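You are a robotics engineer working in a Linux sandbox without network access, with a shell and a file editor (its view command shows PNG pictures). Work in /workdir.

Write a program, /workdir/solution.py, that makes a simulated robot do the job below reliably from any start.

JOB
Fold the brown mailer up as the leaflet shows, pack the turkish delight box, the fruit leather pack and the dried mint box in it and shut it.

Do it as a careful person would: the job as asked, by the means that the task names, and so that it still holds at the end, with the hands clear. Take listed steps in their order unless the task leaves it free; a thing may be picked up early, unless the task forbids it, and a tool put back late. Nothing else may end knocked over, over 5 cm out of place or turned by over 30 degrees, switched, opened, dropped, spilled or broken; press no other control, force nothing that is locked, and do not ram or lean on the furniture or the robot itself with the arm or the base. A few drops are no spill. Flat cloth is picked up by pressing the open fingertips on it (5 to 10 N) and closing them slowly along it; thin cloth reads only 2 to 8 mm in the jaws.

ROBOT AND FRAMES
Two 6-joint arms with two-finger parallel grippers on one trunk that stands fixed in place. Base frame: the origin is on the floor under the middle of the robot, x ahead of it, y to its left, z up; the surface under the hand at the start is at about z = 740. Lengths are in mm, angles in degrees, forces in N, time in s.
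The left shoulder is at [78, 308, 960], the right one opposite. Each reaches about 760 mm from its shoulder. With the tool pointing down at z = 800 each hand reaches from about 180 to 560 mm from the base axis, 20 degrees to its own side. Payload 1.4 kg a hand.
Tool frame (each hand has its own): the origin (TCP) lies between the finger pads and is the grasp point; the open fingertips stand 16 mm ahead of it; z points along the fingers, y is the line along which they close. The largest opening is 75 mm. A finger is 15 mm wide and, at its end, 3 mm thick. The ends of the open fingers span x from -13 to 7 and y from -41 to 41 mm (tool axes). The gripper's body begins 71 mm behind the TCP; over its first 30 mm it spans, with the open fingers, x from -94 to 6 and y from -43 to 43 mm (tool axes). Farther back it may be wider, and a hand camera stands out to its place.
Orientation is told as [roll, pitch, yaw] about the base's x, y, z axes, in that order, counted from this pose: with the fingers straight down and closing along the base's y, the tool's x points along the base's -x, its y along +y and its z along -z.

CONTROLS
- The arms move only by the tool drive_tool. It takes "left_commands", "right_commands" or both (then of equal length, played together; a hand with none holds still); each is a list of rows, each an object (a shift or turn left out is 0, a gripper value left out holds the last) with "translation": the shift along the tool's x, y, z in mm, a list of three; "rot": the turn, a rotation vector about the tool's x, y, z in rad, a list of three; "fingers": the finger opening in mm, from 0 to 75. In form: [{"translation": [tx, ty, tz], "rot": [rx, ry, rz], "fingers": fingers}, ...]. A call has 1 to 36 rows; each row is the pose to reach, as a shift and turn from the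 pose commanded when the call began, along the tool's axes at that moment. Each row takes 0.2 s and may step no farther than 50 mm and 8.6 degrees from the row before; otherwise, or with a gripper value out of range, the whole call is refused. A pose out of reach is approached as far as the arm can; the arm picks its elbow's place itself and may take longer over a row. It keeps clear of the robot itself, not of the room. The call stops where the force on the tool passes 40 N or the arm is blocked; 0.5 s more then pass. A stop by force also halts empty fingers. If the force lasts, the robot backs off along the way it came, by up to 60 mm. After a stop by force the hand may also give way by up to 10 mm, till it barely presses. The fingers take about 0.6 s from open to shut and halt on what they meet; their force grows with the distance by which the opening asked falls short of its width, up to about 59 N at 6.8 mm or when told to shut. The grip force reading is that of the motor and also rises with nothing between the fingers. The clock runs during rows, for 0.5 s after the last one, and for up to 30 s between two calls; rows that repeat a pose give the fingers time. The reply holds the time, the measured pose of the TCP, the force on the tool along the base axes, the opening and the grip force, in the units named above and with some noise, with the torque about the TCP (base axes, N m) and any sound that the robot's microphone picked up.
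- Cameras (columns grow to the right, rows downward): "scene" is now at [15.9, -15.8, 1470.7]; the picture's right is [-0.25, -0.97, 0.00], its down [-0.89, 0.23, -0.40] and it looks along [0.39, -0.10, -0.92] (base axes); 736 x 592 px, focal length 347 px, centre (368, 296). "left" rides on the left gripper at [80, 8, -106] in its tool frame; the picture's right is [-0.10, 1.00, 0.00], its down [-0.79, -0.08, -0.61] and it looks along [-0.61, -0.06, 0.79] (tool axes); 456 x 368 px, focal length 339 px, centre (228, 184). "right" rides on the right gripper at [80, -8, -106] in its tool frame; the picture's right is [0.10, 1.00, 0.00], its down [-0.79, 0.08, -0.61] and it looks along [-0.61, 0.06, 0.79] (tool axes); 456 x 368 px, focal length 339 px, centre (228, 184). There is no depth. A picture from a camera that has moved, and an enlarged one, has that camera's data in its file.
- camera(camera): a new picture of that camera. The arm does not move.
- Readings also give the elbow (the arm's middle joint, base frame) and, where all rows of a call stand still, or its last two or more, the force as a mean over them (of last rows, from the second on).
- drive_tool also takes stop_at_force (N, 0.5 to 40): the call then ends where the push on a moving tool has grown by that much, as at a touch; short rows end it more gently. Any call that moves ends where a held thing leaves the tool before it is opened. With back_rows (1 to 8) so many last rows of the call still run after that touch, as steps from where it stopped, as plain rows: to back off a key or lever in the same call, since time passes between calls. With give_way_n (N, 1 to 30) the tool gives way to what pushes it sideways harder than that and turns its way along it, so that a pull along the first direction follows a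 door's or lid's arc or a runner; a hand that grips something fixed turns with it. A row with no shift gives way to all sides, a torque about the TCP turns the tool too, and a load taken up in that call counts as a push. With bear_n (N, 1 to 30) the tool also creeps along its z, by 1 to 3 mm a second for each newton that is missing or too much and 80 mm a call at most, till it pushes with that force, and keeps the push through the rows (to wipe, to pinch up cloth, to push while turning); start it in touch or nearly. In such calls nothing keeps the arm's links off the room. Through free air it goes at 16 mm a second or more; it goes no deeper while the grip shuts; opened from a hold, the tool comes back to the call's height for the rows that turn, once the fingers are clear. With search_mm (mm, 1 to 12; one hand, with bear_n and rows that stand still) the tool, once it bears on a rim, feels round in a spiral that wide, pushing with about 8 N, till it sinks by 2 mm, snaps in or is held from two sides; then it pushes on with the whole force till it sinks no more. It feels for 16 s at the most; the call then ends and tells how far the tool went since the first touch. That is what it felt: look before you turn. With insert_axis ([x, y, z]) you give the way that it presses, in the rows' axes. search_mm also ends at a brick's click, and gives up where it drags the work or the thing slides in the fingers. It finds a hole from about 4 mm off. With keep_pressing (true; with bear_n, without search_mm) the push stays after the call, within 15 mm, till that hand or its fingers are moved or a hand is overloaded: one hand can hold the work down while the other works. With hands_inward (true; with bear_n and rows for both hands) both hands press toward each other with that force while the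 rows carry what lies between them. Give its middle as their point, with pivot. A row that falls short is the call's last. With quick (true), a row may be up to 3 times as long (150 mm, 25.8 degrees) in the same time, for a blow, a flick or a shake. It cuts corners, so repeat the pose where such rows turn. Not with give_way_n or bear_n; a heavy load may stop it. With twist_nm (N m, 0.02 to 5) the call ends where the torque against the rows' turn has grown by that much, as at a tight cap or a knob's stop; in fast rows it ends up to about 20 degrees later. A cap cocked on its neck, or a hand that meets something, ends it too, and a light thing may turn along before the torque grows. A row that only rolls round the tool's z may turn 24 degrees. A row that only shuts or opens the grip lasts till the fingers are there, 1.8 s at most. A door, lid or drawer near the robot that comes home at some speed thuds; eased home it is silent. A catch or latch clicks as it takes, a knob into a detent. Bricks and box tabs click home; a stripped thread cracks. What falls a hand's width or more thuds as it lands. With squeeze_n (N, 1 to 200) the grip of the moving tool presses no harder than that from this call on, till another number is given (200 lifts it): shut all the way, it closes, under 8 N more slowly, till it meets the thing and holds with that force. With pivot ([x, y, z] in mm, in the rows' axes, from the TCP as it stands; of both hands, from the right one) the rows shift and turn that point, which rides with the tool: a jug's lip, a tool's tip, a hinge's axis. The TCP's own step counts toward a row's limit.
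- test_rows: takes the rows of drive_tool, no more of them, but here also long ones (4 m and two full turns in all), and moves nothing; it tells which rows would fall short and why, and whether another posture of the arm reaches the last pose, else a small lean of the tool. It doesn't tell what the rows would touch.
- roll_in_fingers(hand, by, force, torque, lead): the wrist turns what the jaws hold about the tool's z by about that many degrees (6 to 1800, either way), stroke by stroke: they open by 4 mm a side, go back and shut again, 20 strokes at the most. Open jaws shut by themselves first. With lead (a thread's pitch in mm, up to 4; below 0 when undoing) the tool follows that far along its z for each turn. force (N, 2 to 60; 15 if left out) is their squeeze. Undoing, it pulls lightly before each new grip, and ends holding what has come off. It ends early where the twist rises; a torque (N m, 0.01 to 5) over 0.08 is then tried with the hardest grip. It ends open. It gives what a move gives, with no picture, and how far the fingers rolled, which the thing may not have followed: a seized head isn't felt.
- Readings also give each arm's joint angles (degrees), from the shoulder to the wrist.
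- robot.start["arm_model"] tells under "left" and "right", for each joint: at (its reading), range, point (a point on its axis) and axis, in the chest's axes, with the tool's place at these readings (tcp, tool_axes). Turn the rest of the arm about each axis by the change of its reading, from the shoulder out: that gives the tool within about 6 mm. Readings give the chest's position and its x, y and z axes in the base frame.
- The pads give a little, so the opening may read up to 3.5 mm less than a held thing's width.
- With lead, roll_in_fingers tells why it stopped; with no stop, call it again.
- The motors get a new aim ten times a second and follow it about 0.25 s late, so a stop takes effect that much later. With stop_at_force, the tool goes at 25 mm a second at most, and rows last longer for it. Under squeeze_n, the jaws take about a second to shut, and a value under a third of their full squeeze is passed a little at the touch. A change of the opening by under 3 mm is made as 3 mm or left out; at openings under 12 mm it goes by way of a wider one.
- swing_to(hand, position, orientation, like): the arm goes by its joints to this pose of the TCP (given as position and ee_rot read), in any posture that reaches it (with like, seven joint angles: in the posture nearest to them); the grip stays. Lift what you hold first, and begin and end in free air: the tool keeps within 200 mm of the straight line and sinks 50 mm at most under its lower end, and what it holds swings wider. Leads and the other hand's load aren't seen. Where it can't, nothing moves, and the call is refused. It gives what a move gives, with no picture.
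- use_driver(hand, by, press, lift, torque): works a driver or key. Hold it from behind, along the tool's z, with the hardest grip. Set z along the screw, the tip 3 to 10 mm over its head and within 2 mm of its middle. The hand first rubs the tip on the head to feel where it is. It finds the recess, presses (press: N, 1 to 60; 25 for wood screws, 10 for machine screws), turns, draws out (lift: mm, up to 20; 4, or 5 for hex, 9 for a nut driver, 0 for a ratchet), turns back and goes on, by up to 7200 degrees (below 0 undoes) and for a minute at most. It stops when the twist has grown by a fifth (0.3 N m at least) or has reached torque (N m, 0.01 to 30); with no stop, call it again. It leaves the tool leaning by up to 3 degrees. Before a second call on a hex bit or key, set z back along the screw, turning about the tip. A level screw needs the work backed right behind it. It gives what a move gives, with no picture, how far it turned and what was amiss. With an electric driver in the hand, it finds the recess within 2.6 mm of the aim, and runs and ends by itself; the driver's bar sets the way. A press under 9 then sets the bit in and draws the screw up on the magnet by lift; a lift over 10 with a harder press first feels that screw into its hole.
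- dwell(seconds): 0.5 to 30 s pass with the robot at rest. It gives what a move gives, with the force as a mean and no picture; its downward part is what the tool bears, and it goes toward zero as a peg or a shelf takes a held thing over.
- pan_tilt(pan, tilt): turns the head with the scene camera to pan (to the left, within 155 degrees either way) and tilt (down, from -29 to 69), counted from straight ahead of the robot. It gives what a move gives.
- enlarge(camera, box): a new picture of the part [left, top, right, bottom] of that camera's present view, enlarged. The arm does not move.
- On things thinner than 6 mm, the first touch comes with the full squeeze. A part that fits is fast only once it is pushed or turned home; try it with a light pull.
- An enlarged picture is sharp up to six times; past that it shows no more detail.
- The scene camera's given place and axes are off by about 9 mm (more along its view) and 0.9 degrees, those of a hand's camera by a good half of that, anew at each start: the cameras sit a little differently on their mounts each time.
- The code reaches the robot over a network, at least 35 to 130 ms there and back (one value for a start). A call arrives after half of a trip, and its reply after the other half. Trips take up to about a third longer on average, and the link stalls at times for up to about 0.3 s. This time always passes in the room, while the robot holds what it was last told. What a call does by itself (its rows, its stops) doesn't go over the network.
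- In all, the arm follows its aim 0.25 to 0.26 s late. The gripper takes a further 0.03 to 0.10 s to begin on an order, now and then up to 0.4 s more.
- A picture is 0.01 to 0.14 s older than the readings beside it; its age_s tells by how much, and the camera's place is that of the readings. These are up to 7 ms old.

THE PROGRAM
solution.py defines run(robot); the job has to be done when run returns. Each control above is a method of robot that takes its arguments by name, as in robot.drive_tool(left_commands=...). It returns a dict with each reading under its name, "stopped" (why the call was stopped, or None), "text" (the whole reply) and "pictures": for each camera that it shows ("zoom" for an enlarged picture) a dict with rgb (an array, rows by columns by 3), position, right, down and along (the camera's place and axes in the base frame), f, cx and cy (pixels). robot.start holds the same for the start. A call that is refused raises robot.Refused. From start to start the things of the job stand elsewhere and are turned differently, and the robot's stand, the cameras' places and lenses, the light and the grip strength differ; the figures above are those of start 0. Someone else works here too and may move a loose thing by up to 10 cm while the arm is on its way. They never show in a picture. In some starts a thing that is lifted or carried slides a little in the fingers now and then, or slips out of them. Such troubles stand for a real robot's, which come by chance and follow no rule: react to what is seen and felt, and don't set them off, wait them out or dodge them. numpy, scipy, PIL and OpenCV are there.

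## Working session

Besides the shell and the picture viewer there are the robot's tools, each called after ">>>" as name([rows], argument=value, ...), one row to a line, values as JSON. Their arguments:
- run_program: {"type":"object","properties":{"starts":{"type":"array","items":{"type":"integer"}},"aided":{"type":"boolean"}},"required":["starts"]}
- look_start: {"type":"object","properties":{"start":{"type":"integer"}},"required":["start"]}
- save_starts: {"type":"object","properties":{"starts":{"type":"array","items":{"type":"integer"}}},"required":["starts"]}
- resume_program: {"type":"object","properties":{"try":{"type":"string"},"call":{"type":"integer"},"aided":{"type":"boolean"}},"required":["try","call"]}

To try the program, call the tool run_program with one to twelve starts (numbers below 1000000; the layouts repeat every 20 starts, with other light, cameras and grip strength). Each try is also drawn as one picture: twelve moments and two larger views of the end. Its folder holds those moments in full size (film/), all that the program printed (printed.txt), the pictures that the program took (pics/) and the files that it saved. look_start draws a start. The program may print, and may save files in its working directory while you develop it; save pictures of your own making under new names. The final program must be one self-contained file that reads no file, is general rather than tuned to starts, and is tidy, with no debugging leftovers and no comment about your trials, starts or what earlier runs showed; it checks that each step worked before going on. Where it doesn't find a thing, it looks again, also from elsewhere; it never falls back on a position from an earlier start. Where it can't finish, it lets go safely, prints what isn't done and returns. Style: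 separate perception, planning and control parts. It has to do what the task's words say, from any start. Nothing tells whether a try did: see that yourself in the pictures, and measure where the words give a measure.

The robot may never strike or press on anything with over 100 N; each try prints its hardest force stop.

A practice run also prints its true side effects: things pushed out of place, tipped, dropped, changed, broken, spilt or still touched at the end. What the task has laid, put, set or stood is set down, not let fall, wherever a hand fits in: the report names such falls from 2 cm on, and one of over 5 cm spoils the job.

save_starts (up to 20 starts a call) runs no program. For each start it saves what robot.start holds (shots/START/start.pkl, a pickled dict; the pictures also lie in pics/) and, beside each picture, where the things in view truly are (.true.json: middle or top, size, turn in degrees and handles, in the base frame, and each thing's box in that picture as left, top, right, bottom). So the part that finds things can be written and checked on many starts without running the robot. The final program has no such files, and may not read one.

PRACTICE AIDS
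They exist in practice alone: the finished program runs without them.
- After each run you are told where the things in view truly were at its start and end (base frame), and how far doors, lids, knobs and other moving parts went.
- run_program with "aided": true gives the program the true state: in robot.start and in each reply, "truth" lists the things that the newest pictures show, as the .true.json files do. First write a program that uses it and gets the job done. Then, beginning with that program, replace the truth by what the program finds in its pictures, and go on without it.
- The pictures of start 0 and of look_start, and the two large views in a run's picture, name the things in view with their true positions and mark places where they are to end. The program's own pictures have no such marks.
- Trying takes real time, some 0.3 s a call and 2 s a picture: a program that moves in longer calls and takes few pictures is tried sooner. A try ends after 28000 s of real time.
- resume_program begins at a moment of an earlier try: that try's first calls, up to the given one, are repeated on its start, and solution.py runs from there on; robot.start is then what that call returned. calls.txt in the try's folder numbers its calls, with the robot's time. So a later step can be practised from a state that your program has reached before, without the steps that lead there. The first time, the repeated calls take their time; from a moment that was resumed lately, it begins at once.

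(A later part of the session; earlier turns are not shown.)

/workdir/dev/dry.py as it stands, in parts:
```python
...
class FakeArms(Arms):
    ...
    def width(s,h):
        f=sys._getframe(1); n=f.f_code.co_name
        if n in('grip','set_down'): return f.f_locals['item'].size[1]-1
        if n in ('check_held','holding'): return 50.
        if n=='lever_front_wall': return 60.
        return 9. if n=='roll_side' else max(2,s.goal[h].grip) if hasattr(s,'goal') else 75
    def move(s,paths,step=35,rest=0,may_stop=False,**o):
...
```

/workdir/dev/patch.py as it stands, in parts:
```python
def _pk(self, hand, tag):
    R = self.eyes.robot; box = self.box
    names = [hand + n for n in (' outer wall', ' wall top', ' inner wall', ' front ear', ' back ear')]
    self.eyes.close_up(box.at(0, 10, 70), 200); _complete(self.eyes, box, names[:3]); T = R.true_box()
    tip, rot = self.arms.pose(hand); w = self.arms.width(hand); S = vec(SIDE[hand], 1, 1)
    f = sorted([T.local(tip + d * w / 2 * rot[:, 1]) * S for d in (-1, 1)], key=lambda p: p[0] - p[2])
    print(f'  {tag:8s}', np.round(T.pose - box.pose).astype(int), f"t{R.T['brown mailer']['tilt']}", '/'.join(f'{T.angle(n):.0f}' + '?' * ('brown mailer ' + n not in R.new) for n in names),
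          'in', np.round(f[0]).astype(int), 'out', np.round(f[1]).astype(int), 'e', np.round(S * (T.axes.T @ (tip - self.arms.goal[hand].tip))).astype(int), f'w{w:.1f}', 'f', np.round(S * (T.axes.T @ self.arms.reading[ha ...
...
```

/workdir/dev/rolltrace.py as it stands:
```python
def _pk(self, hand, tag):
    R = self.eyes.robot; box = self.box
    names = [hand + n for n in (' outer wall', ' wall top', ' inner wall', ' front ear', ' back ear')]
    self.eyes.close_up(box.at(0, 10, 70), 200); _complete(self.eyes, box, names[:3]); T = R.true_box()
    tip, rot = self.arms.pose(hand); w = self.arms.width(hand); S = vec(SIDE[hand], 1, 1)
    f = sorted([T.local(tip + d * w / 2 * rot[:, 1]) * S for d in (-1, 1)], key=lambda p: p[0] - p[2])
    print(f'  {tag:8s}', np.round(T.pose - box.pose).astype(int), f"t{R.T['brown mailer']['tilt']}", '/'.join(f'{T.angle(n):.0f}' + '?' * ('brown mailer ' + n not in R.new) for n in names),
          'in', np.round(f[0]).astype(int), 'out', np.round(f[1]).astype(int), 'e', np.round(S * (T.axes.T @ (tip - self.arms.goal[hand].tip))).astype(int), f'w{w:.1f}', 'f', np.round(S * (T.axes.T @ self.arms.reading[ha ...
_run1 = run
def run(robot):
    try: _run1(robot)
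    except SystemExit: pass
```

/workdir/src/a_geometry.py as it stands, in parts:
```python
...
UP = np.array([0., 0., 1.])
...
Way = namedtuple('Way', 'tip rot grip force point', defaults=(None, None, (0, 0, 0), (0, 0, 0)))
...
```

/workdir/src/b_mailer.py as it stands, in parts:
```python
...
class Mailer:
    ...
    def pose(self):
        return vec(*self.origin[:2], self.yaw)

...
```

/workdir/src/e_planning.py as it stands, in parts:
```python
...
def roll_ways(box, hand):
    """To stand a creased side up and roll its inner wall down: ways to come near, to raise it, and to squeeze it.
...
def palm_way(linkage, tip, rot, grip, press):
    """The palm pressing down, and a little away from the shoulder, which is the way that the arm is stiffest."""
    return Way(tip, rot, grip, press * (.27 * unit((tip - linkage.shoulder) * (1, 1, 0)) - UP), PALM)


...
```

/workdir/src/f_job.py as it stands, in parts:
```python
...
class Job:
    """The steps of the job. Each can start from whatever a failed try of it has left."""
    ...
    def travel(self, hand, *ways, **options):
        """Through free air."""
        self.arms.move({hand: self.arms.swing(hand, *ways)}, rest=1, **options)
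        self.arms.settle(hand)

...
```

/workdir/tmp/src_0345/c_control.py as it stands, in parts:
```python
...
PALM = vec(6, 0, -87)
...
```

```bash
cd /workdir; cat src/f_job*
```

```text
# =================================================================== the job

Step = namedtuple('Step', 'name action arguments panels', defaults=((), ()))


class Job:
    """The steps of the job. Each can start from whatever a failed try of it has left."""

    def __init__(self, robot):
        self.arms = Arms(robot)
        self.eyes = Eyes(robot, self.arms)
        self.box = self.table = self.places = self.anchor = None
        self.items, self.packed, self.clicks_when_locked = {}, [], {}

    def steps(self):
        return [Step('find the things', self.survey),
                Step('put the things aside', self.clear_table),
                Step('slide the blank within reach', self.slide_blank),
                Step('match the hands to the camera', self.calibrate),
                Step('fold the front wall', self.fold_front_wall, (), ['front wall']),
                *[Step('fold the %s %s' % (hand, ear), fold, [hand], ['front wall', hand + ' ' + ear])
                  for hand in HANDS for ear, fold in (('front ear', self.fold_front_ear), ('back ear', self.fold_back_ear))],
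                *[Step('%s the %s side' % (verb, hand), fold, [hand], [hand + ' outer wall', hand + ' inner wall', *more])
                  for hand, wall in (('right', ['back wall']), ('left', []))
                  for verb, fold, more in (('crease', self.crease_side, []), ('lock', self.lock_side, wall))],
                *[Step('pack the ' + item.name, self.pack, [item]) for item in ITEMS],
                *[Step('fold the %s wing' % hand, self.fold_wing, [hand], ['lid', hand + ' lid wing']) for hand in HANDS],
                Step('fold the tuck flap', self.fold_flap, ['right'], ['lid', 'tuck flap']),
                Step('shut the lid', self.shut_lid, ['right'], ['lid', 'tuck flap'])]

    def attempt(self, step):
        """Try a step up to four times, after a failure from how its panels are then seen to stand. Tell whether it got done."""
        for again in range(4):
            try:
                if again and step.panels:
                    self.look(*step.panels, span=120)
                step.action(*step.arguments)
                return True
            except Exception as failure:
                print('Could not %s: %s.' % (step.name, failure))
                self.clear_hands()
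        return False

    # ------------------------------------------------------------ basic moves

    def look(self, *panels, span=24, otherwise=()):
        """See where the mailer is, and how the named panels and a standing lid and its flap are bent."""
        spans = {'lid': 9, 'tuck flap': 12} if self.box.angle('back wall') > 70 else {}
        self.box = self.eyes.mailer(self.box, {**spans, **dict.fromkeys(panels, span)}, otherwise, loose=not self.anchor)
        return self.box

    def expect(self, name, low, high=180):
        if not low <= self.box.angle(name) <= high:
            raise Failure('the %s stands at %.0f degrees' % (name, self.box.angle(name)))

    def travel(self, hand, *ways, **options):
        """Through free air."""
        self.arms.move({hand: self.arms.swing(hand, *ways)}, rest=1, **options)
        self.arms.settle(hand)

    def approach(self, hand, ways):
        """Go through ways(mailer) to just short of the mailer, and follow it if it has been moved meanwhile."""
        for _ in range(3):
            before = self.box
            self.travel(hand, *ways(before), squeeze_n=200)
            if self.anchor or self.look().distance(before) < 8:
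                return
            self.withdraw(hand)
        raise Failure('the mailer does not keep its place')

    def withdraw(self, *hands):
        """Up and out to the side of the mailer, in front of its lid."""
        paths = {}
        for hand in hands:
            goal = self.arms.goal[hand]
            u, v, z = self.box.local(goal.tip)
            above = self.box.way((u, v, max(z, 125)), goal.rot)
            aside = self.box.way((SIDE[hand] * max(SIDE[hand] * u, 150), min(v, -20), max(z, 135)), goal.rot)
            paths[hand] = [above, aside] + self.arms.swing(hand, stand_by(self.box, hand), start=aside)
        self.arms.move(paths)

    def park(self, *hands):
        self.arms.move({hand: self.arms.swing(hand, parked(self.arms.linkage[hand])) for hand in hands})

    def release(self, hand, gap=26, off=None):
        tip, rot = self.arms.pose(hand)
        away = tip + (-55 * rot[:, 2] if off is None else off)
        self.arms.move({hand: [Way(tip, rot, 0), Way(tip, rot, gap), Way(tip, rot, gap), Way(away, rot, gap)]}, step=15, squeeze_n=200)

    def let_go(self, hand):
        """Open the hand where it is, and take it up and out of the mailer."""
        tip, rot = self.arms.pose(hand)
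        gap, back = min(75, self.arms.width(hand) + 22), tip - 30 * rot[:, 2] + 30 * UP
        if tip[2] < TABLE + 260:
            self.arms.move({hand: [Way(tip, rot, gap)]}, rest=2, squeeze_n=200)
            self.arms.move({hand: [Way(back, rot, gap), Way(vec(*back[:2], max(back[2], TABLE + 125)), rot, gap)]}, step=15)
            if self.box and self.box.angle('back wall') > 22 and abs(self.box.local(back)[0]) < 200:
                self.withdraw(hand)

    def clear_hands(self):
        """Take both hands away, the one that holds the mailer last."""
        hands, self.anchor = sorted(HANDS, key=lambda hand: hand == self.anchor), None
        for hand in hands:
            for _ in range(3):
                try:
                    self.let_go(hand)
                    self.park(hand)
                    break
                except Failure as failure:
                    print('The %s hand is held up: %s.' % (hand, failure))

    def pinches(self, hand):
        return .8 < self.arms.width(hand) < 5

    def check_pinch(self, hand):
        if not self.pinches(hand):
            raise Failure('the %s hand has missed the card' % hand)

    def pinch(self, grasp, bend=None, down=3, gap=34, from_edge=False):
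        """Take a standing panel between the fingers, along the tool or square to the panel's edge."""
        hand = grasp.hand

        def astride(box, distance):
            way = grasp.way(box.bent(bend or {}), gap)
            return way._replace(tip=grasp.way(box).tip + distance * (grasp.outward(box) if from_edge else -way.rot[:, 2]))
        for _ in range(2):
            self.approach(hand, lambda box: [astride(box, 75), astride(box, 45)])
            held = self.box.bent(bend or {})
            self.arms.move({hand: [astride(self.box, 0), grasp.way(held), grasp.way(held, down=down)]}, step=15, rest=1)
            if self.pinches(hand):
                self.box = held
                return
            self.release(hand, gap, astride(self.box, 60).tip - astride(self.box, 0).tip)
            self.withdraw(hand)
            self.look(PANELS[grasp.panel].parent, grasp.panel, span=60)
        raise Failure('the %s hand has missed the %s' % (hand, grasp.panel))

    def carry(self, grasp, bend, down, count=6):
        """Bend a held panel about its crease, pressing that on the table."""
        goal = self.box.bent(bend)
        self.arms.move({grasp.hand: [grasp.way(state, down=down) for state in self.box.towards(goal, count)]}, step=20)
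        self.box = goal

    def steady(self, down=8, against=np.zeros(3)):
        """The way of the hand that holds the mailer, while it bears a push."""
        return self.arms.goal[self.anchor]._replace(force=-down * UP - against)

    def hold(self, hand, place):
        """Hold the mailer down by its front wall, at about this place."""
        grasp = grasp_for(hand, 'anchor')
        if self.anchor != hand:
            self.unhold()
            self.pinch(grasp, down=8, from_edge=True)
            self.anchor = hand
            self.look()
        for _ in range(3):
            if self.box.distance(place) > 16:
                self.drag(grasp, place)
                self.look()

    def drag(self, grasp, place):
        """Bring the mailer to a place by its front wall, which is raised a little meanwhile."""
        route = drag_route(self.table, self.box, self.box.put(place.pose))
        self.arms.move({grasp.hand: [grasp.way(state.put(state.pose, 8), down=-1) for state in route]
                        + [grasp.way(route[-1], down=8)]}, step=15, rest=1)
        self.check_pinch(grasp.hand)
        self.box = route[-1]

    def unhold(self):
        hand, self.anchor = self.anchor, None
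        if hand:
            self.release(hand, off=60 * UP)
            self.withdraw(hand)
            self.look('front wall', span=9)

    def pin(self, hand, place, lean, down):
        """Hold the mailer down with the shut fingers on its base."""
        self.approach(hand, lambda box: [pin_way(box, hand, place, lean, height) for height in (130, 20)])
        self.arms.move({hand: [pin_way(self.box, hand, place, lean, 0, force) for force in (0, down)]}, step=10)
        self.anchor = hand

    def unpin(self):
        hand, self.anchor = self.anchor, None
        way = self.arms.goal[hand]._replace(force=0 * UP)
        self.arms.move({hand: [way, way._replace(tip=way.tip - 130 * way.rot[:, 2])]}, step=25)
        self.withdraw(hand)

    def tow(self, place):
        """Slide the mailer to a place with both hands, as they hold it."""
        for _ in range(3):
            if self.box.distance(place) > 14:
                route = self.box.towards(self.box.put(place.pose), 4)
                self.arms.move({hand: [self.box.ride(self.arms.goal[hand], state) for state in route] for hand in HANDS}, step=10, rest=2)
                self.box = route[-1]
                self.look()

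    def scoop_in_air(self, grasp, bend, height):
        """With the mailer lifted by its front wall, pinch a panel that lay flat; then set the mailer down again."""
        hand, rest, lifted = grasp.hand, self.steady(), self.box.put(self.box.pose, height)
        near, enter, close, grasp = scoop_ways(grasp, lifted, lifted.bent(bend), 22, 64, 14)
        self.arms.move({self.anchor: [rest._replace(tip=rest.tip + 58 * UP, force=UP)]}, step=20)
        try:
            self.travel(hand, *near, squeeze_n=200)
            self.arms.move({hand: enter}, step=7)
            self.arms.move({hand: close}, step=8, rest=2)
            self.check_pinch(hand)
            self.box = self.box.bent(bend)
            self.arms.move({self.anchor: [rest], hand: [grasp.way(self.box, down=3)]}, step=20)
        except Failure:
            self.release(hand)
            self.arms.move({self.anchor: [rest]}, step=15)
            raise
        return grasp

    # ------------------------------------------------------------ the things

    def others(self, item):
        return [block(other, self.items[other.name]) for other in ITEMS if other.name in self.items and other is not item]

    def take(self, hand, item, leans):
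        """Grip an item that lies on the table. Gives the item's pose and the hand's lean."""
        for again in range(6):
            if again:
                self.park(*HANDS)
                self.items[item.name] = self.eyes.item(item)
            for _ in range(4):
                plan = item_grasp(self.arms.linkage[hand], self.table, self.items[item.name], leans)
                if plan is None:
                    self.pull_nearer(hand, item)
                    break
                pose, lean = plan
                self.travel(hand, item_way(pose, lean, 60))
                seen = find_item(self.eyes.from_hand(hand), item)
                if seen is None and again < 2:
                    break
                seen = pose if seen is None else vec(*seen[:2], pose[2] + wrapped(seen[2] - pose[2], 180))
                self.items[item.name] = seen
                if np.abs(seen - pose).max() < 12:
                    if self.grip(hand, item, seen, lean):
                        return seen, lean
                    break
        raise Failure('the %s cannot be taken' % item.name)

    def grip(self, hand, item, pose, lean):
        width = item.size[1]
        gap = np.clip(width + 2 * (finger_room(item, pose, self.others(item)) - 9), width + 12, 75)
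        self.arms.move({hand: [item_way(pose, lean, 40, gap), item_way(pose, lean, 1, gap), item_way(pose, lean, 1, gap, 4)]}, step=12, rest=1)
        height = self.arms.pose(hand)[0][2] - TABLE + 4
        self.arms.move({hand: [item_way(pose, lean, height, gap), item_way(pose, lean, height, 0)]}, rest=5, squeeze_n=12)
        if -6 < self.arms.width(hand) - width < 4:
            return True
        self.arms.move({hand: [item_way(pose, lean, height, 75), item_way(pose, lean, 80, 75)]}, step=20)
        return False

    def pull_nearer(self, hand, item):
        """Draw an item that the jaws cannot get at to a handier place, with a fingertip on it."""
        linkage, top = self.arms.linkage[hand], vec(*self.items[item.name][:2], TABLE + item.size[2])
        pull = unit((vec(380, -150 * SIDE[hand], 0) - top) * (1, 1, 0))
        self.travel(hand, pressing(linkage, top + 50 * UP))
        self.arms.move({hand: [pressing(linkage, top), pressing(linkage, top, 4)]}, step=10, rest=1)
        self.arms.move({hand: [pressing(linkage, top + d * pull, 4, 1.5 * pull) for d in (40, 80, 120)]
                        + [pressing(linkage, top + 120 * pull + 70 * UP)]}, step=15)

    def check_held(self, hand, item):
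        if self.arms.width(hand) < item.size[1] - 10:
            raise Failure('the %s has slipped out of the fingers' % item.name)

    def set_down(self, hand, item, way):
        """Lower a held item until it bears on what is below it, and let go."""
        self.arms.move({hand: [way._replace(tip=way.tip + 15 * UP)]}, step=15)
        self.check_held(hand, item)
        self.arms.move({hand: [way, way._replace(force=-3 * UP)]}, step=6, rest=1)
        gap = self.arms.width(hand) + 9
        way = way._replace(tip=vec(*way.tip[:2], self.arms.pose(hand)[0][2]), grip=gap)
        self.arms.move({hand: [way]}, rest=2)
        self.arms.move({hand: [way._replace(tip=way.tip - 40 * way.rot[:, 2])]}, step=15)

    @contextmanager
    def holding(self, hand, item, leans):
        """Lift an item, and give the hand's lean. If what follows fails while it is still in the fingers, put it back."""
        pose, lean = self.take(hand, item, leans)
        try:
            self.arms.move({hand: [item_way(pose, lean, 55, 0)]}, step=20)
            yield lean
        except Failure:
            if self.arms.goal[hand].grip == 0 and self.arms.width(hand) > item.size[1] - 10:
                tip, rot = self.arms.pose(hand)
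                self.travel(hand, Way(vec(*tip[:2], TABLE + 100), rot, 0), item_way(pose, lean, 100, 0))
                self.set_down(hand, item, item_way(pose, lean, 4, 0))
            raise

    def survey(self):
        self.park(*HANDS)
        self.box = self.eyes.level_head(self.eyes.blank())
        self.items = {item.name: self.eyes.item(item) for item in ITEMS}
        view = self.eyes.head
< truncated lines 299-415 >
...   def lift_front_wall(self, grasp):
        """Raise the front wall with a finger behind its edge, and pinch it. The other hand pins the base."""
        hand = grasp.hand

        def pinned(ways, **options):
            self.arms.move({hand: ways, self.anchor: [self.steady(21, way.force * (1, 1, 0)) for way in ways]}, **options)
        self.pin(OTHER[hand], (20, -15), (25, 0), 21)
        near, (low, _), _ = lift_ways(grasp, self.look())
        self.travel(hand, *near)
        self.arms.move({hand: [low, low._replace(force=-3 * UP)]}, step=6, rest=1)
        _, enter, rise = lift_ways(grasp, self.box.put(self.box.pose, np.clip(self.arms.pose(hand)[0][2] - low.tip[2] + 2.5, 0, 6)))
        self.arms.move({hand: enter}, step=6, rest=1)
        pinned(rise, step=8)
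        self.box = self.box.bent({'front wall': 80})
        shut = grasp.way(self.box)._replace(force=rise[-1].force)
        pinned([shut] * 3 + [shut._replace(grip=13)] * 4 + [shut, grasp.way(self.box, down=5)], step=8, rest=2)
        self.check_pinch(hand)
        self.unpin()

    def overfold(self, grasp):
        """Bend the upright front wall on to about 147 degrees. For the last of that it pivots in a light grip."""
        hand = grasp.hand

        def height():
            return self.arms.pose(hand)[0][2] - TABLE - CARD / 2
        radius = height()
        self.carry(grasp, {'front wall': 128}, 10)
        way = self.arms.goal[hand]
        self.arms.move({hand: [way]}, rest=3, squeeze_n=12)
        for angle, down in zip(np.linspace(131, 176, 16), np.linspace(10, 25, 16)):
            self.arms.move({hand: [grasp.way(self.box.bent({'front wall': angle}), down=down)._replace(rot=way.rot)]}, step=8)
            if height() < radius * sin(147):
                break
        self.arms.wait(6)
        self.arms.move({hand: [way]}, step=8)
        self.carry(grasp, {'front wall': 92}, 2, count=4)

    def fold_front_wall(self):
        """Stand the front wall up, and fold it far enough past square that it springs back to upright."""
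        hand = 'right' if self.places.front.origin[1] < 0 else 'left'
        grasp = grasp_for(hand, 'front wall')
        if self.box.angle('front wall') < 13:
            self.slide_blank(30)
            self.lever_front_wall(hand)
            if not any(self.lever_front_wall(hand) for _ in range(3)):
                raise Failure('the front wall slips off the finger')
            self.withdraw(hand)
        if self.box.angle('front wall') < 50:
            self.lift_front_wall(grasp)
        else:
            self.pinch(grasp, from_edge=True)
        self.carry(grasp, {'front wall': 90}, 6, count=1)
        self.drag(grasp, self.places.ears.put(self.places.ears.pose - (10, 0, 0)))
        self.overfold(grasp)
        self.release(hand, 30)
        self.withdraw(hand)
        self.box = self.box.bent({'front wall': 86, 'left front ear': -10, 'right front ear': -10})
        self.look('front wall', 'left front ear', 'right front ear')
        self.expect('front wall', 78, 100)

    def fold_front_ear(self, hand):
        grasp = grasp_for(hand, 'front ear')
        self.hold(OTHER[hand], self.places.ears)
        self.pinch(grasp, {grasp.panel: max(24, self.box.angle(grasp.panel))}, gap=54)
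        self.carry(grasp, {grasp.panel: 139}, 1, count=10)
        self.arms.wait(6)
        self.carry(grasp, {grasp.panel: 85}, 1, count=4)
        self.release(hand)
        self.withdraw(hand)
        self.look(grasp.panel)
        self.expect(grasp.panel, 68, 102)

    def fold_back_ear(self, hand):
        grasp = grasp_for(hand, 'back ear')
        self.hold(OTHER[hand], self.places.ears)
        grasp = self.scoop_in_air(grasp, {grasp.panel: max(55, self.box.angle(grasp.panel))}, 34)
        self.carry(grasp, {grasp.panel: 122}, 4)
        self.arms.wait(6)
        self.carry(grasp, {grasp.panel: 72}, 2, count=4)
        self.release(hand)
        self.withdraw(hand)
        self.look(grasp.panel)
        self.expect(grasp.panel, 58, 102)

    def crease_side(self, hand):
        """Bend the outer and the inner wall so that they stay half up."""
        grasp, outer, inner = grasp_for(hand, 'side'), hand + ' outer wall', hand + ' inner wall'
        self.hold(OTHER[hand], self.places.sides if self.box.angle('back wall') > 70 else self.places.ears)
        if self.box.angle(outer) < 22:
            self.box = side_bent(self.box, hand, 0, np.clip(self.box.angle(inner) / 2, 0, 15))
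            grasp = self.scoop_in_air(grasp, side_bent(self.box, hand, 5, 44).angles, 50)
        else:
            self.pinch(grasp, down=0, from_edge=True)

        def lead(*stages):
            stages = np.concatenate([np.linspace(a, b, 7)[1:] for a, b in zip(stages, stages[1:])])
            self.arms.move({hand: [grasp.way(side_bent(self.box, hand, a, b))._replace(force=push * inward(self.box, hand, a)) for a, b, push in stages],
                            self.anchor: [self.steady(8, push * inward(self.box, hand, a)) for a, _, push in stages]}, step=20)
        lead((self.box.angle(outer), self.box.angle(inner), .8), (90, 8, 2.4))
        self.arms.wait(5)
        lead((90, 8, 2.4), (45, 72, 0))
        self.arms.wait(3)
        lead((45, 72, 0), (48, 42, 0))
        self.release(hand)
        self.withdraw(hand)
        self.box = side_bent(self.box, hand, 49, 34)
        self.look(outer, inner, span=30)
        self.expect(outer, 28)
        self.expect(inner, 18)

    def raise_back_wall(self, hand):
        """Stand the back wall up by its ear, and keep hold of that. The other hand pins the base meanwhile."""
        other, ear = OTHER[hand], hand + ' back ear'
        self.unhold()
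        self.pin(other, (25, 0), (12, 12), 6)
        if self.box.angle('back wall') < 22:
            grasp, rest = grasp_for(hand, 'low back wall'), self.box.angle(ear)
            grasp = grasp._replace(slant=grasp.slant + SIDE[hand] * max(0, 340 - self.box.origin[0]) / 3.5)
            self.pinch(grasp)
            self.carry(grasp, {ear: 90}, 3, count=1)
            self.carry(grasp, {'back wall': 68}, 4)
            self.arms.wait(5)
            self.carry(grasp, {'back wall': 35, ear: rest}, 2, count=4)
            self.release(hand, 30)
        grasp = grasp_for(hand, 'high back wall')
        self.pinch(grasp, {ear: max(80, self.box.angle(ear))})
        self.carry(grasp, {ear: 90}, 3, count=1)
        self.carry(grasp, {'back wall': 66}, 3, count=3)
        self.tow(self.places.sides)
        self.unpin()
        self.anchor = hand
        self.carry(grasp, {'back wall': 86}, 6, count=3)

    def roll_side(self, hand, clicks):
        """Roll a creased side over the ears, and press it down ever harder until so many clicks have been heard in all."""
        linkage = self.arms.linkage[hand]
        near, rise, squeeze = roll_ways(self.box, hand)
        self.travel(hand, *near, squeeze_n=200)
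        self.arms.move({hand: rise}, step=12)
        self.arms.move({hand: squeeze}, step=8, rest=8)
        if 6 < self.arms.width(hand) < 13:
            tip, rot = self.arms.pose(hand)
            self.arms.move({hand: [Way(tip, rot, 13), Way(tip - 7 * UP, rot, 13, -8 * UP, PALM)]}, step=5, rest=2)
            for press, grip in ((14, 13), (14, 0), (23, 0), (29, 0), (34, 0), (39, 0)):
                self.arms.move({hand: [palm_way(linkage, self.arms.pose(hand)[0], rot, grip, press)]}, step=10, rest=8, may_stop=True, squeeze_n=3)
                if self.arms.clicks >= clicks and press > 14:
                    break
            self.arms.move({hand: [palm_way(linkage, *self.arms.pose(hand), 0, 0)]}, step=30, may_stop=True)
        self.release(hand, max(24, self.arms.width(hand) + 14), 55 * UP)
        self.arms.move({hand: [self.box.way((SIDE[hand] * 100, 0, 115), upright(self.box, hand, 15, 25))]})
        self.withdraw(hand)

    def lock_side(self, hand):
        """Roll a side until both its tabs have clicked home. The other hand holds the back wall up, or else the mailer down."""
        other, outer = OTHER[hand], hand + ' outer wall'
        first = self.box.angle(other + ' wall top') < 70
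        locked = {**side_angles(hand, 90, 90, 90), hand + ' front ear': 90, hand + ' back ear': 90}
        sprung = {**side_angles(hand, 52, 35, 65), **{hand + ear: self.box.angle(hand + ear) for ear in (' front ear', ' back ear')}}
        creased = side_angles(hand, 46, 5, 28)
        clicks = self.clicks_when_locked.setdefault(hand, self.arms.clicks + 2)
        rolled = self.box.angle(hand + ' wall top') > 20
        self.box = self.box.bent(sprung if rolled else creased)
        if self.arms.clicks < clicks:
            if first:
                self.raise_back_wall(other)
            else:
                self.hold(other, self.places.sides)
        for _ in range(5):
            if self.arms.clicks >= clicks:
                break
            self.look(outer, span=16, otherwise=[creased] * rolled + [locked] * (self.arms.clicks == clicks - 1))
            try:
                self.roll_side(hand, clicks)
            except Failure as failure:
                print('Could not roll the %s side: %s.' % (hand, failure))
                self.let_go(hand)
            self.box, rolled = self.box.bent(sprung), True
        if self.arms.clicks < clicks:
            raise Failure('the tabs of the %s side have not clicked home' % hand)
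        if first and self.anchor:
            self.anchor = None
            self.release(other, 24, 70 * UP)
            self.withdraw(other)
        self.box = self.box.bent({**locked, 'front wall': 89, 'back wall': 88 if first else 90, other + ' back ear': 75 if first else 90})
        self.look(outer, span=14, otherwise=[sprung])
        self.expect(outer, 78)
        self.box = self.box.bent({outer: 90})

    # ------------------------------------------------------------ the lid

    def fold_wing(self, hand):
        """Bend a wing by its tip, then squeeze it flat on the lid, so that it stays a little past square."""
        grasp = grasp_for(hand, 'wing')
        wing = grasp.panel
        self.hold(OTHER[hand], self.places.lid)
        self.arms.move({self.anchor: [self.steady(12)]})
        self.look(wing, span=12)
        if self.box.angle(wing) < 55:
            self.pinch(grasp, down=0, gap=50)
            self.carry(grasp, {wing: 15, 'lid': 4}, 2, count=1)
            self.carry(grasp, {wing: 120}, 2, count=7)
            self.arms.wait(4)
            self.carry(grasp, {wing: 70, 'lid': 3}, 0, count=2)
            self.release(hand, 30)
            box = self.look(wing, span=12)
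            self.arms.move({hand: [grasp.way(box.bent({wing: 35}), 40, back=65)]})
        box = self.box
        self.travel(hand, wing_way(box, hand, 75, 42, 14, 200), wing_way(box, hand, 40, 42, 14), squeeze_n=200)
        sweep = [wing_way(box, hand, out, front, rear, push=push) for out, front, rear, push in ((12, 40, 8, 0), (-10, 38, 4, 2.5), (-28, 28, 2, 3))]
        for way in sweep:
            self.arms.move({hand: [way], self.anchor: [self.steady(12, way.force)]}, step=12)
        self.arms.move({hand: [wing_way(box, hand, -28, 3, -3)], self.anchor: [self.steady(12)]}, step=8, rest=3)
        self.arms.wait(3)
        self.arms.move({hand: [wing_way(box, hand, *place) for place in ((-26, 20, 4), (-10, 40, 10), (30, 40, 20), (80, 40, 20, 200))]}, step=15)
        self.withdraw(hand)
        self.box = box.bent({wing: 100})
        self.look(wing)
        self.expect(wing, 88)

    def fold_flap(self, hand):
        grasp = grasp_for(hand, 'flap')
        self.hold(OTHER[hand], self.places.lid)
        self.arms.move({self.anchor: [self.steady(12)]})
        box = self.look()
        way = grasp.way(box, 50)
        self.travel(hand, way._replace(tip=way.tip + 55 * grasp.outward(box) - 20 * way.rot[:, 2]), squeeze_n=200)
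        self.arms.move({hand: [way, grasp.way(box)]}, step=15, rest=2)
        self.check_pinch(hand)
        self.carry(grasp, {'tuck flap': 60, 'lid': -16}, 2, count=4)
        self.carry(grasp, {'tuck flap': 118, 'lid': -30}, 4, count=4)
        self.arms.wait(5)
        self.carry(grasp, {'tuck flap': 70, 'lid': -5}, 2, count=5)
        self.carry(grasp, {'tuck flap': 64, 'lid': 14}, 2, count=2)
        self.arms.wait(3)
        self.carry(grasp, {'lid': 2}, 1, count=1)
        self.release(hand, 30)
        self.withdraw(hand)
        self.look('tuck flap')
        self.expect('tuck flap', 45)

    def tuck_flap(self, hand):
        """Bend the flap under between the fingers, and lead it down behind the front wall."""
        lid, flap = self.box.angle('lid'), self.box.angle('tuck flap')
        self.approach(hand, lambda box: [corner_way(box, hand, lid, flap, 16, lift)._replace(force=0 * UP) for lift in (70, 35)])
        box, lids = self.box, lid + max(0, 22 - lid) * vec(.15, .3, .5, 1)
        self.arms.move({hand: [corner_way(box, hand, lid, flap, 16)]}, step=12)
        self.arms.move({hand: [corner_way(box, hand, *stage) for stage in ((lids[0], min(flap + 17, 92), 14), (lids[1], 92, 12), (lids[1], 92, 2))]}, step=8)
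        self.arms.move({hand: [corner_way(box, hand, *stage, squeezed=True) for stage in ((lids[2], 104), (lids[3], 116))]}, step=8)
        if self.arms.width(hand) > self.arms.goal[hand].grip + 6:
            raise Failure('the tuck flap has not bent under')
        for angle in (34, 46, 54, 60, 66):
            if angle > lid:
                self.arms.move({hand: [corner_way(box, hand, angle, 116, squeezed=True)]}, step=8)
        self.arms.move({hand: [lid_way(box, hand, 67, 26, 56, 4), lid_way(box, hand, 70, 5, 66, 4)]}, step=8)

    def shut_lid(self, hand):
        """Tuck the flap in and press the lid home."""
        self.unhold()
        if self.look().distance(self.places.lid) > 30 and self.box.angle('lid') < 30:
            self.hold(OTHER[hand], self.places.lid)
            self.unhold()
        if self.box.angle('lid') < 64:
            self.tuck_flap(hand)
        else:
            self.approach(hand, lambda box: [lid_way(box, hand, box.angle('lid'), 0, 66, lift=lift) for lift in (70, 25)])
        box = self.box
        self.arms.move({hand: [lid_way(box, hand, angle, 0, 66, press) for angle, press in ((80, 6), (90, 8), (90, 14))]}, step=6, rest=2)
        self.arms.wait(4)
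        self.arms.move({hand: [lid_way(box, hand, 90, 0, 66, press, lift) for press, lift in ((3, 0), (0, 10), (0, 25), (0, 80))]}, step=6)
        self.box = box.bent({'lid': 90, 'tuck flap': 90})
        self.withdraw(hand)
        self.arms.wait(5)
        self.look(otherwise=[{'lid': angle, 'tuck flap': 62} for angle in (12, 28, 44, 60, 72)])
        self.expect('lid', 81)


def run(robot):
    job = Job(robot)
    steps = job.steps()
    for number, step in enumerate(steps):
        if not job.attempt(step):
            print('Not done: %s.' % '; '.join(step.name for step in steps[number:]))
            return
    job.park(*HANDS)
    print('The mailer is folded, packed and shut.')
```

```bash
cd /workdir; grep -n "def roll_ways" -A32 src/e_planning.py; grep -n "def palm_way" -A14 src/e_planning.py; cat mk.sh
```

```text
119:def roll_ways(box, hand):
120-    """To stand a creased side up and roll its inner wall down: ways to come near, to raise it, and to squeeze it.
121-
122-    The inner finger leads the inner wall from below; the outer finger takes the outer wall over once that stands."""
123-    s, names = SIDE[hand], [hand + part for part in (' outer wall', ' wall top', ' inner wall')]
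124-    outer, top, inner = (box.angle(name) for name in names)
125-
126-    def way(finger, lean, back, grip, force):
127-        rot = box.tool(-cos(back) * vec(s * cos(lean), 0, sin(lean)) + vec(0, sin(back), 0), (0, -1, 0))
128-        return Way(finger + grip / 2 * inward(box, hand, lean), rot, grip, force)
129-
130-    def outer_finger(height, v, lean, back, grip, push, down):
131-        return way(box.at(s * (93.4 + CARD / 2), v, CARD / 2 + height), lean, back, grip, push * inward(box, hand, 90) - down * UP)
132-
133-    def inner_finger(rise, bend, lean, back, grip, push=0., out=0., above=0.):
134-        more = max(0, bend - top - inner)
135-        finger = box.bent(side_angles(hand, rise, top + .4 * more, inner + .6 * more)).on(names[2], (s * 209, 20, -CARD / 2 - 3))
136-        return way(finger + box.axes @ vec(s * out, 0, above) - grip * inward(box, hand, lean), lean, back, grip,
137-                   push * inward(box, hand, rise + top + inner + more))
138-    clear = 26 + max(0, 20 * cos(outer + top + inner))
139-    return ([inner_finger(outer, 0, 50, 34, 66, out=clear, above=above) for above in (60, 0)],
140-            [inner_finger(outer + 12, 0, 42, 32, 66, 1), inner_finger(76, top + inner + 4, 38, 32, 66, 2),
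141-             inner_finger(90, top + inner + 12, 42, 34, 64, 3), inner_finger(90, 65, 52, 37, 60, 4.5), outer_finger(50, 20, 65, 40, 50, 1.5, 5.5)],
142-            [outer_finger(42, 24, 78, 44, 45, 2.3, 5), outer_finger(32, 28, 88, 50, 38, 3, 3.5),
143-             outer_finger(32, 32, 90, 50, 10, 2, 0), outer_finger(32, 32, 90, 50, 10, 1, 0)._replace(grip=0)])
144-
145-
146-def palm_way(linkage, tip, rot, grip, press):
147-    """The palm pressing down, and a little away from the shoulder, which is the way that the arm is stiffest."""
148-    return Way(tip, rot, grip, press * (.27 * unit((tip - linkage.shoulder) * (1, 1, 0)) - UP), PALM)
149-
150-
151-def wing_way(box, hand, out, front, rear, along=178, push=0.):
146:def palm_way(linkage, tip, rot, grip, press):
147-    """The palm pressing down, and a little away from the shoulder, which is the way that the arm is stiffest."""
148-    return Way(tip, rot, grip, press * (.27 * unit((tip - linkage.shoulder) * (1, 1, 0)) - UP), PALM)
149-
150-
151-def wing_way(box, hand, out, front, rear, along=178, push=0.):
152-    """The fingers so far outside a wing's crease, and so far before and behind the lid."""
153-    s, rot = SIDE[hand], box.place('lid')[0]
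154-    return Way(box.on('lid', (s * (81.7 + out), along, (front - rear) / 2)), rot @ tool_axes((-s * cos(35), -sin(35), 0), (0, 1, 0)),
155-               front + rear, -s * push * rot[:, 0])
156-
157-
158-def corner_way(box, hand, lid, flap, wider=0., lift=0., squeezed=False):
159-    """The hand astride the corner of lid and flap, with the force that holds them at these angles. The rear finger may stand off."""
160-    s, reach, bent = SIDE[hand], 42, box.bent({'lid': lid, 'tuck flap': flap})
#!/bin/bash
# mk.sh                                   : the final program
# mk.sh first last trust retry [try[:first[:last]] ...] : with the development overlay; resumes from those tries' states
cd /workdir; cat src/*.py > solution.py
if [ -n "$1" ]; then
 cat dev/overlay.py >> solution.py; echo "FIRST, LAST, TRUST, RETRY, AWAY = $1, $2, '$3', $4, ${AWAY:-0}" >> solution.py
 echo "STATES = {}" >> solution.py
 for a in "${@:5}"; do IFS=: read t f l <<< "$a"; f=${f:-$1}; l=${l:-$2}
  s=$(ls runs/$t/state${f}_*.txt | head -1); n=${s##*_}; n=${n%.txt}
  tm=$(python3 -c "
import re,sys
for x in open('runs/$t/calls.txt'):
    m=re.findall(r'[\d.]+',x)
    if m and m[0]=='$n': print([y for y in m[1:] if '.' in y][0].rstrip('.')); break")
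  echo "STATES[$tm] = $f, $l, b'$(cat $s)'" >> solution.py; echo "resume runs/$t call $n (t=$tm)"; done
 [ -f dev/patch.py ] && cat dev/patch.py >> solution.py
fi
python3 -m py_compile solution.py
```

```bash
cd /workdir; cat > dev/rollexp.py <<'EOF'
def roll_side(self, hand, clicks):
    A = self.arms; linkage = A.linkage[hand]
    near, rise, squeeze = roll_ways(self.box, hand)
    self.travel(hand, *near, squeeze_n=200)
    A.move({hand: rise}, step=12)
    A.move({hand: squeeze}, step=8, rest=6); _pk(self, hand, 'squeeze')
    if not 6 < A.width(hand) < 13: raise SystemExit
    tip, rot = A.pose(hand)
    def press(p, grip, **k):
        A.move({hand: [palm_way(linkage, A.pose(hand)[0], rot, grip, p)]}, step=10, rest=3, may_stop=True, **{'squeeze_n': 3, **k})
        _pk(self, hand, f'{p},{grip}')
        if A.clicks >= clicks: raise SystemExit
    if MODE == 0:
        A.move({hand: [Way(tip, rot, 13), Way(tip - 7 * UP, rot, 13, -8 * UP, PALM)]}, step=5, rest=2); _pk(self, hand, 'down')
        for p, g in ((14, 13), (14, 0), (23, 0), (30, 0), (15, 0), (0, 0), (14, 0), (23, 0), (30, 0), (34, 0)): press(p, g)
    else:
        A.move({hand: [Way(tip, rot, 0)]}, rest=3, squeeze_n=3); _pk(self, hand, 'light')
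        A.move({hand: [Way(tip - 7 * UP, rot, 0, -8 * UP, PALM)]}, step=5, rest=2); _pk(self, hand, 'down')
        for p, g in ((14, 0), (23, 0), (29, 0), (34, 0)): press(p, g)
    raise SystemExit
Job.roll_side = roll_side
EOF
cat > z.sh <<'EOF'
cat dev/rolltrace.py dev/rollexp.py > dev/patch.py; echo "MODE = $1" >> dev/patch.py
./mk.sh 10 10 vision 0 114_start108:10:10 114_start115:12:12 114_start104:12:12 114_start117:10:10 114_start119:10:10
EOF
bash z.sh 0
```

```text
resume runs/114_start108 call 308 (t=759.3)
resume runs/114_start115 call 381 (t=981.1)
resume runs/114_start104 call 358 (t=945.1)
resume runs/114_start117 call 289 (t=746.0)
resume runs/114_start119 call 302 (t=733.8)
```

>>> resume_program(try="runs/114_start115", call=381, aided=true)

```text
start 115: the program ran to its end; ended at 1006 s after 17 calls; force stops 0; side effects: parcel front is still touched; parcel left side is still touched; parcel left inner is still touched; parcel left roll is still touched; picture: runs/118_start115/film.png
truly, at the start (base frame, mm): brown mailer middle [336.0, -293.0, 741.0], turned -75.0 degrees; turkish delight box middle [534.0, 57.0, 751.0], turned 174.0 degrees; brown mailer inside top [340.0, -292.0, 743.0], turned -75.0 degrees; fruit leather pack middle [450.0, -56.0, 749.0], turned -95.0 degrees; dried mint box middle [333.0, 87.0, 749.0], turned -4.0 degrees; brown mailer left outer wall middle [304.0, -171.0, 741.0], turned to -0.0 degrees (shut 90.0, open 0.0); brown mailer left front ear middle [222.0, -205.0, 741.0], turned to -0.0 degrees (shut 90.0, open 0.0); brown mailer left wall top middle [295.0, -137.0, 741.0], turned to 0.0 degrees (shut 90.0, open 0.0); brown mailer front wall middle [251.0, -316.0, 741.0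], turned to 0.0 degrees (shut 90.0, open 0.0); brown mailer left back ear middle [391.0, -160.0, 741.0], turned to 0.0 degrees (shut 90.0, open 0.0); brown mailer back wall middle [423.0, -270.0, 741.0], turned to -0.0 degrees (shut 90.0, open 0.0); brown mailer left inner wall middle [286.0, -103.0, 741.0], turned to 0.0 degrees (shut 90.0, open 0.0); brown mailer left lid wing middle [480.0, -145.0, 741.0], turned to 0.0 degrees (shut 90.0, open 0.0); brown mailer right outer wall middle [369.0, -415.0, 741.0], turned to -0.0 degrees (shut 90.0, open 0.0); brown mailer lid middle [507.0, -248.0, 741.0], turned to -0.0 degrees (shut 90.0, open 0.0); brown mailer right front ear middle [281.0, -427.0, 741.0], turned to -0.0 degrees (shut 90.0, open 0.0)
truly, at the end (base frame, mm): brown mailer middle [365.0, 16.0, 741.0], turned -87.0 degrees; turkish delight box middle [319.0, 416.0, 751.0], turned 120.0 degrees; brown mailer inside top [369.0, 17.0, 743.0], turned -87.0 degrees; fruit leather pack middle [507.0, 374.0, 749.0], turned -90.0 degrees; brown mailer left outer wall middle [361.0, 110.0, 774.0], turned to 89.6 degrees (shut 90.0, open 0.0); brown mailer left inner wall middle [361.0, 103.0, 775.0], turned to 90.3 degrees (shut 90.0, open 0.0); brown mailer left wall top middle [361.0, 107.0, 807.0], turned to 90.1 degrees (shut 90.0, open 0.0); brown mailer left front ear middle [329.0, 105.0, 773.0], turned to 89.5 degrees (shut 90.0, open 0.0); brown mailer front wall middle [309.0, 14.0, 774.0], turned to 89.5 degrees (shut 90.0, open 0.0); brown mailer right wall top middle [370.0, -74.0, 807.0], turned to 80.8 degrees (shut 90.0, open 0.0); brown mailer right inner wall middle [370.0, -70.0, 776.0], turned to 98.4 degrees (shut 90.0, open 0.0);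 brown mailer right outer wall middle [370.0, -77.0, 774.0], turned to 89.6 degrees (shut 90.0, open 0.0); brown mailer right back ear middle [402.0, -72.0, 773.0], turned to 89.5 degrees (shut 90.0, open 0.0); brown mailer back wall middle [422.0, 19.0, 774.0], turned to 89.1 degrees (shut 90.0, open 0.0); brown mailer left lid wing middle [419.0, 125.0, 862.0], turned to 1.0 degrees (shut 90.0, open 0.0); brown mailer lid middle [425.0, 19.0, 861.0], turned to -1.3 degrees (shut 90.0, open 0.0)
truly, parts that move: brown mailer left outer wall turns from 90 (shut) to 0 (open) degrees: -0 at the start, -0 to 90.4 on the way, 89.6 at the end; brown mailer left front ear turns from 90 (shut) to 0 (open) degrees: -0 at the start, -0 to 90 on the way, 89.5 at the end; brown mailer left wall top turns from 90 (shut) to 0 (open) degrees: 0 at the start, 0 to 90.1 on the way, 90.1 at the end; brown mailer front wall turns from 90 (shut) to 0 (open) degrees: 0 at the start, 0 to 89.8 on the way, 89.5 at the end; brown mailer left back ear turns from 90 (shut) to 0 (open) degrees: 0 at the start, 0 to 90 on the way, 89.5 at the end; brown mailer back wall turns from 90 (shut) to 0 (open) degrees: -0 at the start, -0 to 89.1 on the way, 89.1 at the end; brown mailer left inner wall turns from 90 (shut) to 0 (open) degrees: 0 at the start, 0 to 122.1 on the way, 90.3 at the end; brown mailer left lid wing turns from 90 (shut) to 0 (open) degrees: 0 at the start, 0 to 1 on the way, 1 at the end
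12 lock the left side t=981
  [384] lock_side:1882 [365.9  -2.5 -86.5] t0 lid=-1 tuck=3? low=47? liw=36 rwt=81 riw=98 err [ 0.3  1.  -1. ] lid-0 tuck+0 low+0
  squeeze  [ 5 -2 -1] t1 90/57/122/90/90 in [86 19 28] out [94 19 28] e [-3 -7 -5] w8.1 f [-2 -2 -2] 0
  down     [ 4 -2  0] t0 90/66/111/90/90 in [86 22 25] out [98 22 25] e [2 1 3] w11.7 f [ 1 -4 13] 0
  14,13    [ 4 -2  0] t0 90/67/110/90/90 in [84 22 24] out [96 22 24] e [-2  0 -1] w11.4 f [-1 -4 11] 0
  14,0     [ 4 -2  0] t0 90/70/110/90/90 in [87 22 24] out [97 22 24] e [2 1 0] w9.2 f [ 2 -4 13] 0
  23,0     [ 4 -2  0] t0 90/74/106/90/90 in [87 21 23] out [96 21 23] e [ 0 -1 -1] w9.0 f [-2 -6 20] 0
    397 heard: click, click
  30,0     [ 4 -2  0] t0 90/90/90/90/90 in [89 21 20] out [99 21 20] e [ 2  0 -3] w9.5 f [ 2 -7 27] 2
```

```bash
cd /workdir; bash z.sh 1 >/dev/null
```

```text
(no output)
```

>>> resume_program(try="runs/114_start115", call=381, aided=true)

```text
start 115: the program ran to its end; ended at 1003 s after 15 calls; force stops 0; side effects: parcel front is still touched; parcel left side is still touched; parcel left inner is still touched; parcel left roll is still touched; picture: runs/119_start115/film.png
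truly, at the start (base frame, mm): brown mailer middle [336.0, -293.0, 741.0], turned -75.0 degrees; turkish delight box middle [534.0, 57.0, 751.0], turned 174.0 degrees; brown mailer inside top [340.0, -292.0, 743.0], turned -75.0 degrees; fruit leather pack middle [450.0, -56.0, 749.0], turned -95.0 degrees; dried mint box middle [333.0, 87.0, 749.0], turned -4.0 degrees; brown mailer left outer wall middle [304.0, -171.0, 741.0], turned to -0.0 degrees (shut 90.0, open 0.0); brown mailer left front ear middle [222.0, -205.0, 741.0], turned to -0.0 degrees (shut 90.0, open 0.0); brown mailer left wall top middle [295.0, -137.0, 741.0], turned to 0.0 degrees (shut 90.0, open 0.0); brown mailer front wall middle [251.0, -316.0, 741.0], turned to 0.0 degrees (shut 90.0, open 0.0); brown mailer left back ear middle [391.0, -160.0, 741.0], turned to 0.0 degrees (shut 90.0, open 0.0); brown mailer back wall middle [423.0, -270.0, 741.0], turned to -0.0 degrees (shut 90.0, open 0.0); brown mailer left inner wall middle [286.0, -103.0, 741.0], turned to 0.0 degrees (shut 90.0, open 0.0); brown mailer left lid wing middle [480.0, -145.0, 741.0], turned to 0.0 degrees (shut 90.0, open 0.0); brown mailer right outer wall middle [369.0, -415.0, 741.0], turned to -0.0 degrees (shut 90.0, open 0.0); brown mailer lid middle [507.0, -248.0, 741.0], turned to -0.0 degrees (shut 90.0, open 0.0); brown mailer right front ear middle [281.0, -427.0, 741.0], turned to -0.0 degrees (shut 90.0, open 0.0)
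truly, at the end (base frame, mm): brown mailer middle [366.0, 17.0, 741.0], turned -87.0 degrees; turkish delight box middle [319.0, 416.0, 751.0], turned 120.0 degrees; brown mailer inside top [370.0, 17.0, 743.0], turned -87.0 degrees; fruit leather pack middle [507.0, 374.0, 749.0], turned -90.0 degrees; brown mailer left outer wall middle [361.0, 110.0, 774.0], turned to 90.0 degrees (shut 90.0, open 0.0); brown mailer left inner wall middle [362.0, 103.0, 776.0], turned to 99.1 degrees (shut 90.0, open 0.0); brown mailer left wall top middle [361.0, 106.0, 807.0], turned to 81.3 degrees (shut 90.0, open 0.0); brown mailer left front ear middle [330.0, 105.0, 773.0], turned to 89.6 degrees (shut 90.0, open 0.0); brown mailer front wall middle [309.0, 14.0, 774.0], turned to 89.6 degrees (shut 90.0, open 0.0); brown mailer right wall top middle [370.0, -74.0, 807.0], turned to 80.9 degrees (shut 90.0, open 0.0); brown mailer right inner wall middle [370.0, -70.0, 776.0], turned to 98.4 degrees (shut 90.0, open 0.0); brown mailer right outer wall middle [370.0, -77.0, 774.0], turned to 89.6 degrees (shut 90.0, open 0.0); brown mailer right back ear middle [402.0, -72.0, 773.0], turned to 89.5 degrees (shut 90.0, open 0.0); brown mailer back wall middle [423.0, 19.0, 774.0], turned to 89.0 degrees (shut 90.0, open 0.0); brown mailer left lid wing middle [420.0, 125.0, 862.0], turned to 1.0 degrees (shut 90.0, open 0.0); brown mailer lid middle [426.0, 19.0, 861.0], turned to -1.3 degrees (shut 90.0, open 0.0)
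truly, parts that move: brown mailer left outer wall turns from 90 (shut) to 0 (open) degrees: -0 at the start, -0 to 90.5 on the way, 90 at the end; brown mailer left front ear turns from 90 (shut) to 0 (open) degrees: -0 at the start, -0 to 90 on the way, 89.6 at the end; brown mailer left wall top turns from 90 (shut) to 0 (open) degrees: 0 at the start, 0 to 81.3 on the way, 81.3 at the end; brown mailer front wall turns from 90 (shut) to 0 (open) degrees: 0 at the start, 0 to 89.8 on the way, 89.6 at the end; brown mailer left back ear turns from 90 (shut) to 0 (open) degrees: 0 at the start, 0 to 90 on the way, 89.6 at the end; brown mailer back wall turns from 90 (shut) to 0 (open) degrees: -0 at the start, -0 to 89 on the way, 89 at the end; brown mailer left inner wall turns from 90 (shut) to 0 (open) degrees: 0 at the start, 0 to 122.6 on the way, 99.1 at the end; brown mailer left lid wing turns from 90 (shut) to 0 (open) degrees: 0 at the start, 0 to 1 on the way, 1 at the end
12 lock the left side t=981
  [384] lock_side:1882 [365.9  -2.5 -86.5] t0 lid=-1 tuck=3? low=47? liw=36 rwt=81 riw=98 err [ 0.3  1.  -1. ] lid-0 tuck+0 low+0
  squeeze  [ 5 -2  0] t1 90/57/123/90/90 in [86 20 28] out [94 20 28] e [-2 -8 -6] w8.1 f [-2 -2 -3] 0
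  light    [ 5 -1  0] t1 90/59/120/90/90 in [85 20 28] out [94 20 28] e [1 0 0] w9.2 f [0 0 0] 0
  down     [ 5 -1  0] t0 90/65/115/90/90 in [87 20 25] out [96 20 25] e [3 0 4] w9.0 f [ 1 -4 15] 0
  14,0     [ 5 -1  0] t0 90/65/115/90/90 in [85 20 25] out [94 20 25] e [-2  0  0] w9.2 f [-1 -4 10] 0
    395 heard: click, click
  23,0     [ 5 -1  0] t0 90/81/99/90/90 in [87 20 23] out [96 20 23] e [ 2  1 -2] w9.2 f [ 2 -4 17] 2
```

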